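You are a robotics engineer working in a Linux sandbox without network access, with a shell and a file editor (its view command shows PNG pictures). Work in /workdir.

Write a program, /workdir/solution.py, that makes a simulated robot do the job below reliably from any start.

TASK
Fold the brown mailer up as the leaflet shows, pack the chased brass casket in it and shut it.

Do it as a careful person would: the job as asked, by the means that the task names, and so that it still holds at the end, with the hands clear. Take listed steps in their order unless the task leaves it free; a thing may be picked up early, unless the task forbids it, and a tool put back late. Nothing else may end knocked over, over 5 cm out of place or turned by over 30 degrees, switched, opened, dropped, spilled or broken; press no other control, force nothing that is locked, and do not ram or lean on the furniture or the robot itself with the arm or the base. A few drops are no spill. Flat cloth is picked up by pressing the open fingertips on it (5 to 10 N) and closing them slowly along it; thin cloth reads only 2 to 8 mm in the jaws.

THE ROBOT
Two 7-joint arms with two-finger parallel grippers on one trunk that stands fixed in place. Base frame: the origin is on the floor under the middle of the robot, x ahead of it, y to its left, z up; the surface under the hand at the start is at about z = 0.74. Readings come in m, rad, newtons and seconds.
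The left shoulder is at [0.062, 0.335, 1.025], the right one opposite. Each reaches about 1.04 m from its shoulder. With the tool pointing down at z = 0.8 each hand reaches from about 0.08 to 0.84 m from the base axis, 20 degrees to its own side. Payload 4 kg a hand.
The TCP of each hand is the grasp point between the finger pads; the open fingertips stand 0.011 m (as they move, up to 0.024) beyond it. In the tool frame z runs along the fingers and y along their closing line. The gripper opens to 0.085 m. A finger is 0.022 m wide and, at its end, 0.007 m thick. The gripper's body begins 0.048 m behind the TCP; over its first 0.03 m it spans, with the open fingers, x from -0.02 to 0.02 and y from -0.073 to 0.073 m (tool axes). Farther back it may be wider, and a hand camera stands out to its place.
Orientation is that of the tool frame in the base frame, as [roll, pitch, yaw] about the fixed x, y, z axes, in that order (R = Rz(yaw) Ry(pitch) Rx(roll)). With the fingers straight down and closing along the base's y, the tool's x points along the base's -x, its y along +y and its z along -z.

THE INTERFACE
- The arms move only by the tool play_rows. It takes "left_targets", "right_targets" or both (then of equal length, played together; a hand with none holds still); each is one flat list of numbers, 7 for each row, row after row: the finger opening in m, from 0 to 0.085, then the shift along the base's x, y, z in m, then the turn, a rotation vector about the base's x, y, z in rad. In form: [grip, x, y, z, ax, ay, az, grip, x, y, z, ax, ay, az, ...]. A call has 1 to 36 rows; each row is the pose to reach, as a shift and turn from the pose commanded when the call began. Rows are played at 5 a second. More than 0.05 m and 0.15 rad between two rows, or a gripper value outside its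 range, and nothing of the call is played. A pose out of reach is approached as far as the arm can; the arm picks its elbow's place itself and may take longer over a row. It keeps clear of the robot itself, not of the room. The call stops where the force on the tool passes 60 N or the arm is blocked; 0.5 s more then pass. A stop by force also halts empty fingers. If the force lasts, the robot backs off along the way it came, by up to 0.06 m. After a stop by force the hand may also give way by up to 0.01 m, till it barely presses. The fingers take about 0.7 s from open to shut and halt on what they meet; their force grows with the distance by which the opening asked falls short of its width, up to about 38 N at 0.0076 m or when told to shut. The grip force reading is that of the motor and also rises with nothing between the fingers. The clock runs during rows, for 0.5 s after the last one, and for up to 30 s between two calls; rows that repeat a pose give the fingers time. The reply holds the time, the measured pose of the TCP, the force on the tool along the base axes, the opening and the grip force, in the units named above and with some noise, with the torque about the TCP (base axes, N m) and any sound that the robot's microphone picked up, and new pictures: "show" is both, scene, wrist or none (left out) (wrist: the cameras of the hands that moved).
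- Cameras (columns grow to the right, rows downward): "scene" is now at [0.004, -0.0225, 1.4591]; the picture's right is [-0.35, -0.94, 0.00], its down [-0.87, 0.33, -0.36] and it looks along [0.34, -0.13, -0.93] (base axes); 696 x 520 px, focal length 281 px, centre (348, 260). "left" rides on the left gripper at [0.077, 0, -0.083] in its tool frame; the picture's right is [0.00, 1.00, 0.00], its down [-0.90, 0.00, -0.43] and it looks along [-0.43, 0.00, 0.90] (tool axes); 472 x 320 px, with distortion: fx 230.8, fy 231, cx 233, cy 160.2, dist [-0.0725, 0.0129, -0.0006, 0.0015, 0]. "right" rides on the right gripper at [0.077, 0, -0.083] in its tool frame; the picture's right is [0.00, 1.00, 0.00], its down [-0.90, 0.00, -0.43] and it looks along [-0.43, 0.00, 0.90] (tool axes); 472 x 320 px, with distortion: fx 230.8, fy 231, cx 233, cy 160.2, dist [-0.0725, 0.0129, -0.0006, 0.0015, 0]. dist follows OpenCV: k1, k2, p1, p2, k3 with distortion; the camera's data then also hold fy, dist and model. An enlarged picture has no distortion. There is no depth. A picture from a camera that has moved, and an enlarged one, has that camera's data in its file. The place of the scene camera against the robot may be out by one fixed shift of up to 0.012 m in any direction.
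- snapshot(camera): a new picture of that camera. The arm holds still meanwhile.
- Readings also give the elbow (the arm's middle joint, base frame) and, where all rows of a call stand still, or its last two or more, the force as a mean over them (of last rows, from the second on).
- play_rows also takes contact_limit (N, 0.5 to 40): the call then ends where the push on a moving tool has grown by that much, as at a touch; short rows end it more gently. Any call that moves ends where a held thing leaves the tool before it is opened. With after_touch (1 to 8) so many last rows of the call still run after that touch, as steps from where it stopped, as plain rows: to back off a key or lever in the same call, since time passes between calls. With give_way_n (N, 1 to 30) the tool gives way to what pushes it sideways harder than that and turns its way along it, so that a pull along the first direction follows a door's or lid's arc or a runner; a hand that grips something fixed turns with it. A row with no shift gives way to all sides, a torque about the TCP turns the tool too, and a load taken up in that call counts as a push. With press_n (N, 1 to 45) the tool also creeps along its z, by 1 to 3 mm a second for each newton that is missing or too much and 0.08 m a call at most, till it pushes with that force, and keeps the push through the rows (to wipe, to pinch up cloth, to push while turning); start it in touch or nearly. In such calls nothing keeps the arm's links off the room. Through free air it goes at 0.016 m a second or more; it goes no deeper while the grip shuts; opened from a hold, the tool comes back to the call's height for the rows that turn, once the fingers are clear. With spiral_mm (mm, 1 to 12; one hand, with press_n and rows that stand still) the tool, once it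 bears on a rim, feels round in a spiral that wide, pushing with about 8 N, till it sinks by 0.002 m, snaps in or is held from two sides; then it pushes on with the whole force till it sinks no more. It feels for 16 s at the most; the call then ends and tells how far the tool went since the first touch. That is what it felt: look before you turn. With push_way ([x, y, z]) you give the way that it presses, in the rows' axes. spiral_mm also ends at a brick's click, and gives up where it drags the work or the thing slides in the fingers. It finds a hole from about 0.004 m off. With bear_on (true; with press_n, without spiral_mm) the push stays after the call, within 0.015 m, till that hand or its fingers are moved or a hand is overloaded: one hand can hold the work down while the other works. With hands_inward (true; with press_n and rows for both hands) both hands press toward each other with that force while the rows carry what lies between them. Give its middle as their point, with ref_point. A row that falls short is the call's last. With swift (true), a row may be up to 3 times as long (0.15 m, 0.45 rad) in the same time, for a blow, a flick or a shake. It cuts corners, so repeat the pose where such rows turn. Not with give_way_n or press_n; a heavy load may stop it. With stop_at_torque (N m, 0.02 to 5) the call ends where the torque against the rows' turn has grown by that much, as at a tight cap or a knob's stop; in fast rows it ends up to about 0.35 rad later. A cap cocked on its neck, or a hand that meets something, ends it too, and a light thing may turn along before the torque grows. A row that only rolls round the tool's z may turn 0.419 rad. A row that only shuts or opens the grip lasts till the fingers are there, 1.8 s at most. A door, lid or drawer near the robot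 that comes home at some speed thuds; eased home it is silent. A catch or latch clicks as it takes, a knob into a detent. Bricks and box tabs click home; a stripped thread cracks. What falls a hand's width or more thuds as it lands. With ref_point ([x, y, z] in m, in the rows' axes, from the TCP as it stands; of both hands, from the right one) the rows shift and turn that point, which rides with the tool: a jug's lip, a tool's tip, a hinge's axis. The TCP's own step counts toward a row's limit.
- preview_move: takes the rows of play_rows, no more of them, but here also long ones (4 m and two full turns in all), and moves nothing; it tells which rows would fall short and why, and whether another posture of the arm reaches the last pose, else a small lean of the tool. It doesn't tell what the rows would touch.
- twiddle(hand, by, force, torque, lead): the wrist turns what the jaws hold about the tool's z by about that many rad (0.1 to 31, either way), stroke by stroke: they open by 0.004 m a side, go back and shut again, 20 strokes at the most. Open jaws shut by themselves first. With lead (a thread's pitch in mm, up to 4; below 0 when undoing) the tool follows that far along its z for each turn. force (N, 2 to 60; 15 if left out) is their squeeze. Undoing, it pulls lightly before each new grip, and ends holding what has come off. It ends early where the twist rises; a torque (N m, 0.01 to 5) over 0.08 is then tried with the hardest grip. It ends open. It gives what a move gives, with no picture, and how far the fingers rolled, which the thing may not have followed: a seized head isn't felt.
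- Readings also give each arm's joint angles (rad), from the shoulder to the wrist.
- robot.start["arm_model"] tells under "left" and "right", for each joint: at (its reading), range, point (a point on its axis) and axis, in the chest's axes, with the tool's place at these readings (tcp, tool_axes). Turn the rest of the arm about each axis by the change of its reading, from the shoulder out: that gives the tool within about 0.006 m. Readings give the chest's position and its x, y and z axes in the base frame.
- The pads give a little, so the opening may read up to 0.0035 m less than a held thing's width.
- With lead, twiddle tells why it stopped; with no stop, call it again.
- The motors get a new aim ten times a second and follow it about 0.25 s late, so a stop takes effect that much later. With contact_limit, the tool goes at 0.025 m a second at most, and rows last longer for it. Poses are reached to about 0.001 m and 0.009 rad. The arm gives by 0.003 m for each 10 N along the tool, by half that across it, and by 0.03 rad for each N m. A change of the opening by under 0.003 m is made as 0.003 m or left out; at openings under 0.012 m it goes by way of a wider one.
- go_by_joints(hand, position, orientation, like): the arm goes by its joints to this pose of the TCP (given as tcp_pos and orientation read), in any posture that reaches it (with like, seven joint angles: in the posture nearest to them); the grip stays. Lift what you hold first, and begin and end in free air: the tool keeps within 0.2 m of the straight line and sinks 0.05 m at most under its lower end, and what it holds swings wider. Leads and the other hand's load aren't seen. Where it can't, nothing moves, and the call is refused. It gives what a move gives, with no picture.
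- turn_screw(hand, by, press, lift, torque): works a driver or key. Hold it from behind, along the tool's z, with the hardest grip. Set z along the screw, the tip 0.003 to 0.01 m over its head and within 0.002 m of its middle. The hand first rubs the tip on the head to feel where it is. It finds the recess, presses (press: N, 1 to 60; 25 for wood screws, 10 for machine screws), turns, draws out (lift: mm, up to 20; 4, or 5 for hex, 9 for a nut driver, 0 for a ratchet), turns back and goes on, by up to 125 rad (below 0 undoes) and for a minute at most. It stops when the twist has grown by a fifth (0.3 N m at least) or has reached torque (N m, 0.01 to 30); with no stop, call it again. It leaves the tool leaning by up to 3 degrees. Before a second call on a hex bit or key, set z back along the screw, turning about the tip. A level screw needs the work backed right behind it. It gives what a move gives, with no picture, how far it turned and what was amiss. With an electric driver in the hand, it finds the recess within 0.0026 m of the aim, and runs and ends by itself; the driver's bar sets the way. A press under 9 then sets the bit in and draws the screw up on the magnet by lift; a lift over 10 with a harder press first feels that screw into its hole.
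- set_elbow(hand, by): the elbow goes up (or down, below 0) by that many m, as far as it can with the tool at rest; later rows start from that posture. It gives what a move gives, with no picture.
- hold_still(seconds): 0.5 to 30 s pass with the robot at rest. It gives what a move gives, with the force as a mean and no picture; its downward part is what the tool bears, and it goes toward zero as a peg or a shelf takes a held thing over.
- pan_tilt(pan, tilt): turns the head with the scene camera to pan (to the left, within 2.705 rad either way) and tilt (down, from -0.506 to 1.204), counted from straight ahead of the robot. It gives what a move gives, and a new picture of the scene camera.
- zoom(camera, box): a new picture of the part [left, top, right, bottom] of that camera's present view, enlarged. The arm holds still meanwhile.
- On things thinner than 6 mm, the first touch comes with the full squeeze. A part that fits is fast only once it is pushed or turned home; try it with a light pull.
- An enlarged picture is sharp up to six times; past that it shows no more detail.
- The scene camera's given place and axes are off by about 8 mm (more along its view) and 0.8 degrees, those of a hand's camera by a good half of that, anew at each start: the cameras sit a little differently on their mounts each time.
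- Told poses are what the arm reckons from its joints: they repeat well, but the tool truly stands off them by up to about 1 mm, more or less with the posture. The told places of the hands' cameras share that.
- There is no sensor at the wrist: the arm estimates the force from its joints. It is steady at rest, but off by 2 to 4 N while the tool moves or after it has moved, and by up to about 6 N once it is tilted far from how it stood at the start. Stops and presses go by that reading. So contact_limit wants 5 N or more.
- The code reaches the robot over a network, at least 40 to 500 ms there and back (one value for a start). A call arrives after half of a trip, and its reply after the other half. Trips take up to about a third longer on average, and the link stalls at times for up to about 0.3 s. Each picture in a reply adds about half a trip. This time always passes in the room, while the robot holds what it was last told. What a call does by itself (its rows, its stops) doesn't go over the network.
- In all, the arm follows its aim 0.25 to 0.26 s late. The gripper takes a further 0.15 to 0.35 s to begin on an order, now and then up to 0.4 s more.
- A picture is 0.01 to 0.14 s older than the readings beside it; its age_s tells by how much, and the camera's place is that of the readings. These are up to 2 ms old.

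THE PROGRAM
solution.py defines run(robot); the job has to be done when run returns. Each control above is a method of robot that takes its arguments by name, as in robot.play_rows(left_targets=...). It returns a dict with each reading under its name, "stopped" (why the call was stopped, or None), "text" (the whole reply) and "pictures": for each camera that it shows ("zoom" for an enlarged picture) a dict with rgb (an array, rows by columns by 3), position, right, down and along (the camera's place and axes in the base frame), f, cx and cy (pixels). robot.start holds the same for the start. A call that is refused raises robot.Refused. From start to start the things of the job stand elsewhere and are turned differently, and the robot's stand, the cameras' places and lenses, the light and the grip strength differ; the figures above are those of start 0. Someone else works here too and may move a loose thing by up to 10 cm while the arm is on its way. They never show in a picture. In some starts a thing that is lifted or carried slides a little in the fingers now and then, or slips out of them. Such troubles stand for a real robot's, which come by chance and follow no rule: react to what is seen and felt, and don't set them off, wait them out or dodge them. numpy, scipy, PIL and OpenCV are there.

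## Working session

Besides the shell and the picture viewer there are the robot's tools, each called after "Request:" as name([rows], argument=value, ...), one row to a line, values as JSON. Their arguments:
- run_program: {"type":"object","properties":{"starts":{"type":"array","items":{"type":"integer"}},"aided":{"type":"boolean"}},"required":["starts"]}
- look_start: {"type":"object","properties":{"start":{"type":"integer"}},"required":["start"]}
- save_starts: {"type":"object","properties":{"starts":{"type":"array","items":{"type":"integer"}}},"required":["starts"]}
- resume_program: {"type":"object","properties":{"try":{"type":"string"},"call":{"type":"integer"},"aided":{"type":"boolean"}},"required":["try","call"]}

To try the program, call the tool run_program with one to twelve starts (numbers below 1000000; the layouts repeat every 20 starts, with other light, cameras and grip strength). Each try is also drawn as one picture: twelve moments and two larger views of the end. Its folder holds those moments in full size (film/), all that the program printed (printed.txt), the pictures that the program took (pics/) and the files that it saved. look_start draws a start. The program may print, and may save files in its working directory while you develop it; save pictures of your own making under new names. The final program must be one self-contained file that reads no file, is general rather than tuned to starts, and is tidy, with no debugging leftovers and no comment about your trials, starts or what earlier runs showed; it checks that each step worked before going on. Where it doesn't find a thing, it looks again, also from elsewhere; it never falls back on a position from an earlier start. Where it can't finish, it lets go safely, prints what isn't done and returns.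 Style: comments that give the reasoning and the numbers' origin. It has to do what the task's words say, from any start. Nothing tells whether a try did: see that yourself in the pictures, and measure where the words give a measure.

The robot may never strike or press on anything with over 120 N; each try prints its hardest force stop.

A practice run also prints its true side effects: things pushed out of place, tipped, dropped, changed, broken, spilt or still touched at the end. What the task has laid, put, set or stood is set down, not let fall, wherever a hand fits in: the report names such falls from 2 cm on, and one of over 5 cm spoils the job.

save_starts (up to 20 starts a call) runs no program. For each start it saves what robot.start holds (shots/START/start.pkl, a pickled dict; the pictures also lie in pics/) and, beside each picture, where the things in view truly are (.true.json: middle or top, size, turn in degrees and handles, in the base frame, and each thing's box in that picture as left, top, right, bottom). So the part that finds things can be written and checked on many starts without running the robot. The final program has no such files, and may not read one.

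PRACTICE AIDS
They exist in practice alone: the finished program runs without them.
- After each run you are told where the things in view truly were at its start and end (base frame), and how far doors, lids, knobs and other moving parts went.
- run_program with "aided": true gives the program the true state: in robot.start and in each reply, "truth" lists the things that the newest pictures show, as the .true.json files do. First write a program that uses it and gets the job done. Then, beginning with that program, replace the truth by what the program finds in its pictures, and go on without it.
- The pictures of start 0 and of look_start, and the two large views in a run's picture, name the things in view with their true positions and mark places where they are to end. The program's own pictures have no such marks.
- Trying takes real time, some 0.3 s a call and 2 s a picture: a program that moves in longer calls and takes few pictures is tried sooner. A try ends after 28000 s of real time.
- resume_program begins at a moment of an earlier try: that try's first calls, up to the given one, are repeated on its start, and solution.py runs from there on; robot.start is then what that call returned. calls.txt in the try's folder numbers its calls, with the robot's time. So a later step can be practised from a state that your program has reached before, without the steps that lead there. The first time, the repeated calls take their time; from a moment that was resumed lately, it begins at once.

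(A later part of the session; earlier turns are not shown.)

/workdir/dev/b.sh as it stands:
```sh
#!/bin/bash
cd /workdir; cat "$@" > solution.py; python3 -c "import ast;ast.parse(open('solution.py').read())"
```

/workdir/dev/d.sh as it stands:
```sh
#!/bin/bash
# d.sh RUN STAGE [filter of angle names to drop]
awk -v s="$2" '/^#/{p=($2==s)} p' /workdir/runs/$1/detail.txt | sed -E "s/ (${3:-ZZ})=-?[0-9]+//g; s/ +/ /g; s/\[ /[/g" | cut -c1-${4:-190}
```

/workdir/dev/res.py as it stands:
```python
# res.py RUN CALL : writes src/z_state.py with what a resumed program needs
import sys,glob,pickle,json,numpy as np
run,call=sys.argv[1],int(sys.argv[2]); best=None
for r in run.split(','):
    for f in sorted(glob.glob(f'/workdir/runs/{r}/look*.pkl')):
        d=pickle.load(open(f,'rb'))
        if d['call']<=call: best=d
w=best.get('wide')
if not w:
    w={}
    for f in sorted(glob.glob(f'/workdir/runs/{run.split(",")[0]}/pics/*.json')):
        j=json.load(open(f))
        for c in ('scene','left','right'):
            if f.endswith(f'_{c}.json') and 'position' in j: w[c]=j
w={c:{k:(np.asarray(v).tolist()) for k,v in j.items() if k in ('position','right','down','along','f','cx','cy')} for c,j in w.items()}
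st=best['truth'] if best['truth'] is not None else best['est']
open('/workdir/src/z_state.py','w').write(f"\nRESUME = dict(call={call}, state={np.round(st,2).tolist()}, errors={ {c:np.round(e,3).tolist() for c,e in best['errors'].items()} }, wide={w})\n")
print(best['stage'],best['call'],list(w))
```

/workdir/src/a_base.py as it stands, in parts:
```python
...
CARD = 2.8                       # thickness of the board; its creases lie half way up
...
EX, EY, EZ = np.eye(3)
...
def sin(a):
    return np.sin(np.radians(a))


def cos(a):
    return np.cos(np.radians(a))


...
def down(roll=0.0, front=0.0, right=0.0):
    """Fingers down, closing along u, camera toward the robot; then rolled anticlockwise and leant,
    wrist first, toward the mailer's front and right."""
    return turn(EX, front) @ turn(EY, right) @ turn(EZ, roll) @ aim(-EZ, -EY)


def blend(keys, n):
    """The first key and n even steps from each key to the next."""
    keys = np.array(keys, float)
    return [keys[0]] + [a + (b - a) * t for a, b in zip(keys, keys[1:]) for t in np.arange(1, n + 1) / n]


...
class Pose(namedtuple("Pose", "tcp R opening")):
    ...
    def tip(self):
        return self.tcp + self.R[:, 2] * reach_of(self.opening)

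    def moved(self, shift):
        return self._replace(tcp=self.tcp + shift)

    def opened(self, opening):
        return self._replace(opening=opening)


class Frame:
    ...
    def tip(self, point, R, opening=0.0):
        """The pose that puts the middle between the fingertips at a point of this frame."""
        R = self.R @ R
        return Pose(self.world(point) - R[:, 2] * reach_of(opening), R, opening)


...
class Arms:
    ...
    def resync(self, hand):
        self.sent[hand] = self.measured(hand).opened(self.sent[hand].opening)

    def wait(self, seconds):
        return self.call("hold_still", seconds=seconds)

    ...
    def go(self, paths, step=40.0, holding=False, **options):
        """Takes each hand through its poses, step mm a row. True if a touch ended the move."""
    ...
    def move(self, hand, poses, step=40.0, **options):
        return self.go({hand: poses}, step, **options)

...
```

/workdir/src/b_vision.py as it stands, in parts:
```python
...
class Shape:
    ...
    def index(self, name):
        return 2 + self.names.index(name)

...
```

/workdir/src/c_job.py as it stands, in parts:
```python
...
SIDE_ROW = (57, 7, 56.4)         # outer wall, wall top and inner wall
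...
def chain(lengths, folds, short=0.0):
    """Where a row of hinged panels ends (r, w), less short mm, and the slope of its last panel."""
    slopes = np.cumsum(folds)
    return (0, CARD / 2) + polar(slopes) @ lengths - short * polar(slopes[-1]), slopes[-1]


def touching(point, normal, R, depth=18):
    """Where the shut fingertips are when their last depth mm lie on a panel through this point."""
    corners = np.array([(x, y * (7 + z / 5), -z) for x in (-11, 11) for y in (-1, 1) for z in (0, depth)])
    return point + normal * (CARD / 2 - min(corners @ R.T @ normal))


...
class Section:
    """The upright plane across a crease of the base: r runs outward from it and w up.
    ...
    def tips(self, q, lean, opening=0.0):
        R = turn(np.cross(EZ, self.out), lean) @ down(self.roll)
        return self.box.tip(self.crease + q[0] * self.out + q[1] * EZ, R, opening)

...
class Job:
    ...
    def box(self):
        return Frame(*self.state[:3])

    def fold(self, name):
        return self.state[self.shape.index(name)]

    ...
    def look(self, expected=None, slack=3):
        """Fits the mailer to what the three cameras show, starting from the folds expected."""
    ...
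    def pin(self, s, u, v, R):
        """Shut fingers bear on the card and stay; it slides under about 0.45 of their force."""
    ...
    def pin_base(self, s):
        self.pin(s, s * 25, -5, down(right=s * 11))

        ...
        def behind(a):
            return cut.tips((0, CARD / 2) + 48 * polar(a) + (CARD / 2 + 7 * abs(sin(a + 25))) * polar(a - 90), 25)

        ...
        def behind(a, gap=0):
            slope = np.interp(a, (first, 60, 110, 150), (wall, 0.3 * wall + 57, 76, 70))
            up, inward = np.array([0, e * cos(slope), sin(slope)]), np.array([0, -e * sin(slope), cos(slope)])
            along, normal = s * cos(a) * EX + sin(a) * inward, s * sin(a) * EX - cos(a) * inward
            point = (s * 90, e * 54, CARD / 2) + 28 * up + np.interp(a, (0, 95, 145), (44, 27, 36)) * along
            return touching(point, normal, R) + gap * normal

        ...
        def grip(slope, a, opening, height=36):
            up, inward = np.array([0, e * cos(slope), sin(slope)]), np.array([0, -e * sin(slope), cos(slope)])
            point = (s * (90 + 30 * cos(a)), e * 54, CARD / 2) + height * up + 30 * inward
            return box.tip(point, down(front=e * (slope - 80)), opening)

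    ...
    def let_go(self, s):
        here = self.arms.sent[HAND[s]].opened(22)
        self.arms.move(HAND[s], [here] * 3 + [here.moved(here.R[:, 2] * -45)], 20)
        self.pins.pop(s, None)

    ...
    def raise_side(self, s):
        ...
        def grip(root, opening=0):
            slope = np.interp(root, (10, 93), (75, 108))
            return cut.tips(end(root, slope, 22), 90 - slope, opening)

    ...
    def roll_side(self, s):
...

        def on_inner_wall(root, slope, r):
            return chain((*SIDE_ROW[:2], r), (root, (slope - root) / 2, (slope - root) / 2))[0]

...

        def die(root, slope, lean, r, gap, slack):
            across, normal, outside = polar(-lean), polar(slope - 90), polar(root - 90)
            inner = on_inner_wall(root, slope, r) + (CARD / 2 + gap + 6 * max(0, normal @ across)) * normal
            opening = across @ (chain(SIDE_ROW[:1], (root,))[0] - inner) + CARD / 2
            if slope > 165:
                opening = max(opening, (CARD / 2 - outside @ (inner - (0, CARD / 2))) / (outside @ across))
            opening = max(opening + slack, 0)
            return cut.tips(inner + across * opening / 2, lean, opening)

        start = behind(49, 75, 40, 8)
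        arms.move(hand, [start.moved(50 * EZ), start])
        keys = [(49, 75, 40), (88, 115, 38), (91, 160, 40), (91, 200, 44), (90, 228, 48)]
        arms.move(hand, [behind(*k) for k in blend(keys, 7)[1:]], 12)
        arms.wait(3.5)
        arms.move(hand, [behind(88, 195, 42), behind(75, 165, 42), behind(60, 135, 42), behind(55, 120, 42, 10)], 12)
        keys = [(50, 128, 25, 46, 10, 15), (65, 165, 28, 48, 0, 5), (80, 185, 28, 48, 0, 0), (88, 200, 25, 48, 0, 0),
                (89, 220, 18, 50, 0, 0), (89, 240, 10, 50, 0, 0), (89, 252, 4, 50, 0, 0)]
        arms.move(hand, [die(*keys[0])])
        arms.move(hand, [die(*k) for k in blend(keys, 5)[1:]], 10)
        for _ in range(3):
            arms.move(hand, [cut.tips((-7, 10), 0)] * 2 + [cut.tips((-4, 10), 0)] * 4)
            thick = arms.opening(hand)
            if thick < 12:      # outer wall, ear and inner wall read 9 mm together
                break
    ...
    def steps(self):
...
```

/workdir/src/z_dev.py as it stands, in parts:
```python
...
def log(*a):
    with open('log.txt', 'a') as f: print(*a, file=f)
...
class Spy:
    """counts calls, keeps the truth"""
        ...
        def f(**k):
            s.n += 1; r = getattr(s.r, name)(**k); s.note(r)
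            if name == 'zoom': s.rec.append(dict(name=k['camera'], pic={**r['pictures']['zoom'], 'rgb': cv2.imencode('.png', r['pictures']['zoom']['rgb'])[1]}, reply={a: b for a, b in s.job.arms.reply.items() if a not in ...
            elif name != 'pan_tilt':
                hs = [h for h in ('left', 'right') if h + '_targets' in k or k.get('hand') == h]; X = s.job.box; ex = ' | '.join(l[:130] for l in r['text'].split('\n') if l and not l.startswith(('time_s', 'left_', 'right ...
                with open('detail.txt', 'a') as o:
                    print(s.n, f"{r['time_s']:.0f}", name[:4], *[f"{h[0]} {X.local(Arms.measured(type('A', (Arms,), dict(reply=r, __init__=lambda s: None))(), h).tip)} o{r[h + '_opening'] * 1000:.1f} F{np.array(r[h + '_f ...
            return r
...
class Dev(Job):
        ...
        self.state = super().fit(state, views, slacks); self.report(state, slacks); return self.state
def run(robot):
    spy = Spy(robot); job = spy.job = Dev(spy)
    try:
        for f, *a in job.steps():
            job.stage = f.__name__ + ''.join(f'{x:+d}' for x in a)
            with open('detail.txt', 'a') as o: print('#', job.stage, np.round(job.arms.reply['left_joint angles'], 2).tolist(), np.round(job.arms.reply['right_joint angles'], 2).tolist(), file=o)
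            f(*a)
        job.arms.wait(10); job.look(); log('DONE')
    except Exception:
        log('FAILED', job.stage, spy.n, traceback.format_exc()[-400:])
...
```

```bash
cd /workdir; python3 - <<'E'
s=open('src/z_dev.py').read()
a=s.index('def run(robot):')
s=s[:a]+'''def begin(job, name):
    job.stage = name
    with open('detail.txt', 'a') as o: print('#', job.stage, np.round(job.arms.reply['left_joint angles'], 2).tolist(), np.round(job.arms.reply['right_joint angles'], 2).tolist(), file=o)
def do(job, f, *a):
    begin(job, f.__name__ + ''.join(f'{x:+d}' for x in a)); f(*a)
def run(robot):
    spy = Spy(robot)
    if 'RESUME' in globals():
        spy.start = dict(robot.start, pictures={c: dict(j, rgb=np.zeros((520, 696, 3) if c == 'scene' else (320, 472, 3))) for c, j in RESUME['wide'].items()}); spy.n = RESUME['call']
        spy.age = {k: spy.n for k in spy.age}
    job = spy.job = Dev(spy); job.stage = 'start'
    try:
        if 'RESUME' in globals():
            job.state = np.array(RESUME['state']); job.eyes.errors.update({c: np.array(e) for c, e in RESUME['errors'].items()}); job.k = 50
            return exp(job)
        for f, *a in job.steps(): do(job, f, *a)
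        job.arms.wait(10); job.look(); log('DONE')
    except Exception:
        log('FAILED', job.stage, spy.n, traceback.format_exc()[-400:])
CHEAT = True
'''
open('src/z_dev.py','w').write(s)
E
cat > src/z_exp.py <<'E'

def exp(job):
    arms = job.arms; s = 1; hand = 'right'; job.pins[-1] = 'ear'; arms.sent['left'] = arms.sent['left'].opened(0)
    cut = Section(job.box, (s * 93, 0), (s, 0), 0); begin(job, 'a')
    arms.sent[hand] = arms.sent[hand].opened(0)
    for w in (8, 6, 4, 2, 0):
        arms.move(hand, [arms.sent[hand].moved(-2 * EZ)] * 3)
    arms.resync(hand)
    arms.grip(hand, 16)
    arms.grip(hand, 30)
    arms.move(hand, [arms.sent[hand].moved(80 * EZ)])
E
python3 dev/res.py 044_start0 185; dev/b.sh src/a_base.py src/b_vision.py src/c_job.py src/z_dev.py src/z_state.py src/z_exp.py
```

```text
first_side 178 ['left', 'right', 'scene']
```

Request:
resume_program(try="044_start0", call=185, aided=true)

```text
start 0: the program ran to its end; ended at 412 s after 8 calls; force stops 0; side effects: mailer left back ear is still touched; picture: runs/045_start0/film.png
truly, at the start (base frame, m): brown mailer middle [0.385, -0.175, 0.741], turned -42.0 degrees; chased brass casket middle [0.482, 0.148, 0.756], turned -176.0 degrees; brown mailer inside top [0.387, -0.172, 0.743], turned -42.0 degrees; brown mailer right inner wall middle [0.522, -0.299, 0.741], turned to 0.0 degrees (shut 90.0, open 0.0); brown mailer right wall top middle [0.499, -0.278, 0.741], turned to 0.0 degrees (shut 90.0, open 0.0); brown mailer right outer wall middle [0.475, -0.256, 0.741], turned to -0.0 degrees (shut 90.0, open 0.0); brown mailer right front ear middle [0.415, -0.311, 0.741], turned to -0.0 degrees (shut 90.0, open 0.0); brown mailer right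 back ear middle [0.523, -0.19, 0.741], turned to 0.0 degrees (shut 90.0, open 0.0); brown mailer right lid wing middle [0.571, -0.122, 0.741], turned to 0.0 degrees (shut 90.0, open 0.0); brown mailer tuck flap middle [0.546, 0.004, 0.741], turned to -0.0 degrees (shut 90.0, open 0.0); brown mailer front wall middle [0.33, -0.236, 0.741], turned to 0.0 degrees (shut 90.0, open 0.0); brown mailer back wall middle [0.44, -0.113, 0.741], turned to -0.0 degrees (shut 90.0, open 0.0); brown mailer left lid wing middle [0.418, 0.016, 0.741], turned to 0.0 degrees (shut 90.0, open 0.0); brown mailer lid middle [0.494, -0.053, 0.741], turned to -0.0 degrees (shut 90.0, open 0.0); leaflet middle [0.798, -0.084, 0.873], turned -101.0 degrees; brown mailer left back ear middle [0.355, -0.038, 0.741], turned to 0.0 degrees (shut 90.0, open 0.0)
truly, at the end (base frame, m): brown mailer middle [0.467, -0.157, 0.741], turned -85.0 degrees; chased brass casket middle [0.482, 0.148, 0.756], turned -176.0 degrees; brown mailer inside top [0.471, -0.157, 0.743], turned -85.0 degrees; brown mailer left back ear middle [0.488, -0.063, 0.768], turned to 86.4 degrees (shut 90.0, open 0.0); brown mailer right inner wall middle [0.477, -0.26, 0.803], turned to 65.6 degrees (shut 90.0, open 0.0); brown mailer left front ear middle [0.426, -0.069, 0.771], turned to 84.7 degrees (shut 90.0, open 0.0); brown mailer left lid wing middle [0.523, -0.049, 0.85], turned to -1.2 degrees (shut 90.0, open 0.0); brown mailer right wall top middle [0.479, -0.286, 0.789], turned to 41.2 degrees (shut 90.0, open 0.0); brown mailer left outer wall middle [0.455, -0.036, 0.742], turned to 0.9 degrees (shut 90.0, open 0.0); brown mailer right lid wing middle [0.543, -0.253, 0.85], turned to -1.4 degrees (shut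 90.0, open 0.0); brown mailer right front ear middle [0.443, -0.251, 0.771], turned to 85.7 degrees (shut 90.0, open 0.0); brown mailer right back ear middle [0.505, -0.245, 0.768], turned to 87.7 degrees (shut 90.0, open 0.0); brown mailer right outer wall middle [0.478, -0.268, 0.764], turned to 51.1 degrees (shut 90.0, open 0.0); brown mailer left wall top middle [0.452, -0.004, 0.742], turned to 0.0 degrees (shut 90.0, open 0.0); brown mailer back wall middle [0.52, -0.152, 0.77], turned to 91.5 degrees (shut 90.0, open 0.0); brown mailer lid middle [0.532, -0.151, 0.849], turned to -15.8 degrees (shut 90.0, open 0.0)
truly, parts that move: brown mailer right inner wall turns from 90 (shut) to 0 (open) degrees: 0 at the start, -0.9 to 111.1 on the way, 65.6 at the end; brown mailer right wall top turns from 90 (shut) to 0 (open) degrees: 0 at the start, 0 to 73.7 on the way, 41.2 at the end; brown mailer right outer wall turns from 90 (shut) to 0 (open) degrees: -0 at the start, -0 to 91 on the way, 51.1 at the end; brown mailer right front ear turns from 90 (shut) to 0 (open) degrees: -0 at the start, -26.2 to 149 on the way, 85.7 at the end; brown mailer right back ear turns from 90 (shut) to 0 (open) degrees: 0 at the start, -16.1 to 141.8 on the way, 87.7 at the end; brown mailer right lid wing turns from 90 (shut) to 0 (open) degrees: 0 at the start, -1.7 to 0 on the way, -1.4 at the end; brown mailer tuck flap turns from 90 (shut) to 0 (open) degrees: -0 at the start, -0 to 6.7 on the way, -0 at the end; brown mailer front wall turns from 90 (shut) to 0 (open) degrees: 0 at the start, 0 to 145.7 on the way, 85.2 at the end
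```

```bash
cd /workdir; dev/d.sh 045_start0 a 'L[A-Z]*|BW|TF' 200
```

```text
# a [0.68, 0.83, -0.27, 1.49, 0.51, 0.78, 1.91] [-0.27, 0.82, -0.73, 1.92, 0.82, 0.73, 2.26]
186 400 play r [89.5 1.3 10. ] o9.2 F[2.4 -2.5 3.8] | FW=85 RBE=90 RFE=90 RIW=111 ROW=90 RWT=69 | [-0. 0.9 0.2] 0 
187 401 play r [89.5 1.4 9.9] o9.2 F[2.9 -1.3 6.8] | FW=85 RBE=90 RFE=90 RIW=111 ROW=90 RWT=69 | [-0. 0.9 0.2] 0 
188 402 play r [89.5 1.4 9.8] o9.2 F[3.9 -2.4 14.7] | FW=85 RBE=90 RFE=90 RIW=111 ROW=90 RWT=69 | [-0. 0.9 0.2] 0 
189 404 play r [89.5 1.4 9.6] o9.2 F[4.2 -3.6 19.2] | FW=85 RBE=90 RFE=90 RIW=111 ROW=90 RWT=69 | [-0. 0.9 0.2] 0 
190 405 play r [89.2 1.7 9.5] o9.2 F[4.1 -5.2 21.4] | FW=85 RBE=90 RFE=90 RIW=111 ROW=90 RWT=69 | [-0. 0.9 0.2] 0 
191 408 play r [89.5 1.5 9.5] o16.0 F[-0.9 0.3 -0.3] | FW=85 RBE=90 RFE=90 RIW=108 ROW=90 RWT=66 | [-0. -0.4 0.2] 0 
192 410 play r [89.2 1.4 10.4] o30.4 F[-0.6 -0.3 -0.2] | FW=85 RBE=89 RFE=89 RIW=102 ROW=89 RWT=64 | [-0. -0.1 0.2] 0 
193 412 play r [87.1 1.2 79.9] o30.0 F[0.8 -0.5 -0.4] | RBE=88 RFE=86 RIW=66 ROW=51 RWT=41 | [3.1 -1.4 1.9] 0 
```

```bash
cd /workdir; python3 - <<'E'
s=open('src/c_job.py').read()
a=s.index('        def on_inner_wall(root, slope, r):'); b=s.index('        def die(root')
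s=s[:a]+'''        def behind(root, top, inner, r, gap=0):
            (out, w), slope = chain((*SIDE_ROW[:2], r), (root, top, inner))
            normal, R = np.array([s * sin(slope), 0, -cos(slope)]), down(right=s * 15)
            return box.tip(touching(np.array([s * (93 + out), 0, w]), normal, R, 12) + gap * normal, R)

'''+s[b:]
s=s.replace('''            inner = on_inner_wall(root, slope, r) + (CARD / 2 + gap + 6 * max(0, normal @ across)) * normal
''','''            inner = chain((*SIDE_ROW[:2], r), (root, (slope - root) / 2, (slope - root) / 2))[0]
            inner += (CARD / 2 + gap + 6 * max(0, normal @ across)) * normal
''')
a=s.index('        start = behind(49, 75, 40, 8)'); b=s.index('        keys = [(50, 128, 25')
s=s[:a]+'''        root, top, inner = (self.fold(f"{hand} {name}") for name in ("outer wall", "wall top", "inner wall"))
        start = behind(root, top, inner, 40, 8)
        arms.move(hand, [start.moved(50 * EZ), start])
        # Pressed close to the wall top, that crease yields rather than the next. Only then does the
        # inner wall's spring hold the tabs down in their slots once the fingers let go.
        keys = [(root, top, inner, 40, 0), (88, max(top - 5, 14), inner + 9, 38, 0), (91, 48, inner + 12, 26, 0),
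                (91, 92, 5, 14, -7)]
        arms.move(hand, [behind(*k) for k in blend(keys, 7)[1:]], 12)
        arms.wait(3)
        arms.move(hand, [behind(*k) for k in blend([keys[-1], (91, 88, 20, 30, 0), (90, 85, 55, 48, 0)], 6)[1:]], 12)
        arms.wait(2)
        keys = [(88, 72, 38), (75, 60, 30), (60, 52, 24)]
        arms.move(hand, [behind(*k, 42) for k in keys] + [behind(55, 45, 20, 42, 10)], 12)
'''+s[b:]
open('src/c_job.py','w').write(s)
E
cat > src/z_exp.py <<'E'

def exp(job):
    arms = job.arms; s = 1; hand = 'right'; job.pins[-1] = 'ear'; arms.sent['left'] = arms.sent['left'].opened(0)
    cut = Section(job.box, (s * 93, 0), (s, 0), 0); begin(job, 'a')
    arms.move(hand, [cut.tips((-3.5, 12), 0, 30)] * 4 + [cut.tips((-3.5, 100), 0, 30)])
    job.look({"right outer wall": 51, "right wall top": 41, "right inner wall": 58})
    do(job, job.roll_side, 1)
    job.let_go(-1); job.look()
    do(job, job.seat_side, 1, -22)
    job.pin_base = lambda s: job.pin(s, s * 30, -5, down(right=s * 16))
    do(job, job.raise_side, -1)
    do(job, job.roll_side, -1)
    do(job, job.seat_side, -1, 0)
    for f in [(job.wing, -1), (job.wing, 1), (job.tuck,), (job.pack,), (job.shut,), (job.press_lid,)]: do(job, *f)
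E
dev/b.sh src/a_base.py src/b_vision.py src/c_job.py src/z_dev.py src/z_state.py src/z_exp.py;  dev/d.sh 044_start17 raise_side-1 'R[A-Z]*|BW|TF' 220 | tail -8
```

```text
194 475 play l [-187.1 -0.3 2.9] o50.4 F[-6.4 1.4 4.8] | FW=88 LBE=82 LFE=83 L=-15 | [-0.6 0.3 0.3] 0 
195 480 play l [-159.2 -0.3 61. ] o50.0 F[-4.5 0.9 0.6] | FW=88 LBE=82 LFE=83 LIW=15 LOW=8 LWT=36 | [-0.6 0.5 0.3] 0 
196 483 play l [-196. -0.3 6.9] o49.7 F[0.6 0.2 0.6] | FW=88 LBE=82 LFE=83 LWT=14 L=-15 | [-0.4 0.3 0.4] 0 
197 485 play l [-183.1 0. 10.5] o50.0 F[-4.2 0.9 1.2] | FW=88 LBE=82 LFE=83 LWT=15 L=-15 | [-0.4 0.3 0.4] 0 
198 488 play l [-140.4 -1. 55.8] o50.0 F[-3.1 0.3 0.4] | FW=88 LBE=82 LFE=83 LIW=12 LOW=12 LWT=48 | [-0.4 0.5 0.3] 0 
199 491 play l [-161.4 -0.4 49.3] o2.9 F[3.2 1.2 -0.8] | FW=88 LBE=82 LFE=83 LIW=13 LOW=12 LWT=48 | [-0.4 0.5 0.3] 0 
200 493 play l [-161.4 -0.4 49.2] o2.9 F[3.2 1.3 -0.7] | FW=88 LBE=82 LFE=83 LIW=13 LOW=12 LWT=48 | [-0.4 0.5 0.3] 0 
201 498 play l [-81.6 0.8 95.1] o2.9 F[-0.5 1.3 -1.7] | FW=88 LBE=89 LFE=88 LOW=80 LWT=26 | [1. -9.7 -0. ] 0 the left wrist leant on something, up to 8 N | stopped in row 20 (right hand): the force on the tool passed its
```

```bash
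cd /workdir; python3 - <<'E'
s=open('src/c_job.py').read()
s=s.replace("slope = np.interp(root, (10, 93), (75, 108))","slope = np.interp(root, (10, 93), (75, 97))     # any steeper and the two wrists would meet")
s=s.replace("self.pin(s, s * 25, -5, down(right=s * 11))","self.pin(s, s * 25, -5, down(right=s * 13))")
open('src/c_job.py','w').write(s)
E
sed -i '/job.pin_base = /d' src/z_exp.py
dev/b.sh src/a_base.py src/b_vision.py src/c_job.py src/z_dev.py src/z_state.py src/z_exp.py
```

```text
(no output)
```

Request:
resume_program(try="044_start0", call=185, aided=true)

```text
start 0: the program ran to its end; ended at 987 s after 295 calls; force stops 0; side effects: mailer is still touched; mailer left inner is still touched; picture: runs/046_start0/film.png
truly, at the start (base frame, m): brown mailer middle [0.385, -0.175, 0.741], turned -42.0 degrees; chased brass casket middle [0.482, 0.148, 0.756], turned -176.0 degrees; brown mailer inside top [0.387, -0.172, 0.743], turned -42.0 degrees; brown mailer right inner wall middle [0.522, -0.299, 0.741], turned to 0.0 degrees (shut 90.0, open 0.0); brown mailer right wall top middle [0.499, -0.278, 0.741], turned to 0.0 degrees (shut 90.0, open 0.0); brown mailer right outer wall middle [0.475, -0.256, 0.741], turned to -0.0 degrees (shut 90.0, open 0.0); brown mailer right front ear middle [0.415, -0.311, 0.741], turned to -0.0 degrees (shut 90.0, open 0.0); brown mailer right back ear middle [0.523, -0.19, 0.741], turned to 0.0 degrees (shut 90.0, open 0.0); brown mailer right lid wing middle [0.571, -0.122, 0.741], turned to 0.0 degrees (shut 90.0, open 0.0); brown mailer tuck flap middle [0.546, 0.004, 0.741], turned to -0.0 degrees (shut 90.0, open 0.0); brown mailer front wall middle [0.33, -0.236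, 0.741], turned to 0.0 degrees (shut 90.0, open 0.0); brown mailer back wall middle [0.44, -0.113, 0.741], turned to -0.0 degrees (shut 90.0, open 0.0); brown mailer left lid wing middle [0.418, 0.016, 0.741], turned to 0.0 degrees (shut 90.0, open 0.0); brown mailer lid middle [0.494, -0.053, 0.741], turned to -0.0 degrees (shut 90.0, open 0.0); leaflet middle [0.798, -0.084, 0.873], turned -101.0 degrees; brown mailer left back ear middle [0.355, -0.038, 0.741], turned to 0.0 degrees (shut 90.0, open 0.0)
truly, at the end (base frame, m): brown mailer middle [0.463, -0.161, 0.741], turned -86.0 degrees; chased brass casket middle [0.482, 0.148, 0.756], turned -176.0 degrees; brown mailer inside top [0.467, -0.16, 0.743], turned -86.0 degrees; brown mailer front wall middle [0.406, -0.165, 0.77], turned to 84.9 degrees (shut 90.0, open 0.0); brown mailer left front ear middle [0.423, -0.071, 0.771], turned to 84.8 degrees (shut 90.0, open 0.0); brown mailer back wall middle [0.528, -0.156, 0.768], turned to 65.9 degrees (shut 90.0, open 0.0); brown mailer left back ear middle [0.5, -0.06, 0.775], turned to 71.6 degrees (shut 90.0, open 0.0); brown mailer left outer wall middle [0.454, -0.043, 0.756], turned to 31.4 degrees (shut 90.0, open 0.0); brown mailer right lid wing middle [0.583, -0.255, 0.833], turned to -1.3 degrees (shut 90.0, open 0.0); brown mailer left inner wall middle [0.454, -0.042, 0.792], turned to 71.0 degrees (shut 90.0, open 0.0); brown mailer left wall top middle [0.452, -0.019, 0.775], turned to 48.4 degrees (shut 90.0, open 0.0); brown mailer right front ear middle [0.436, -0.255, 0.771], turned to 85.6 degrees (shut 90.0, open 0.0); brown mailer right back ear middle [0.513, -0.251, 0.776], turned to 81.2 degrees (shut 90.0, open 0.0); brown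 mailer lid middle [0.574, -0.153, 0.833], turned to -17.7 degrees (shut 90.0, open 0.0); brown mailer left lid wing middle [0.554, -0.066, 0.846], turned to 73.7 degrees (shut 90.0, open 0.0); brown mailer right outer wall middle [0.471, -0.276, 0.76], turned to 40.6 degrees (shut 90.0, open 0.0)
truly, parts that move: brown mailer right inner wall turns from 90 (shut) to 0 (open) degrees: 0 at the start, 0 to 111 on the way, 5.8 at the end; brown mailer right wall top turns from 90 (shut) to 0 (open) degrees: 0 at the start, 0 to 102.6 on the way, 48 at the end; brown mailer right outer wall turns from 90 (shut) to 0 (open) degrees: -0 at the start, -0 to 90 on the way, 40.6 at the end; brown mailer right front ear turns from 90 (shut) to 0 (open) degrees: -0 at the start, -0 to 95.2 on the way, 85.6 at the end; brown mailer right back ear turns from 90 (shut) to 0 (open) degrees: 0 at the start, 0 to 95.2 on the way, 81.2 at the end; brown mailer right lid wing turns from 90 (shut) to 0 (open) degrees: 0 at the start, -1.5 to 0 on the way, -1.3 at the end; brown mailer tuck flap turns from 90 (shut) to 0 (open) degrees: -0 at the start, -0 to -0 on the way, -0 at the end; brown mailer front wall turns from 90 (shut) to 0 (open) degrees: 0 at the start, 0 to 88.4 on the way, 84.9 at the end
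```

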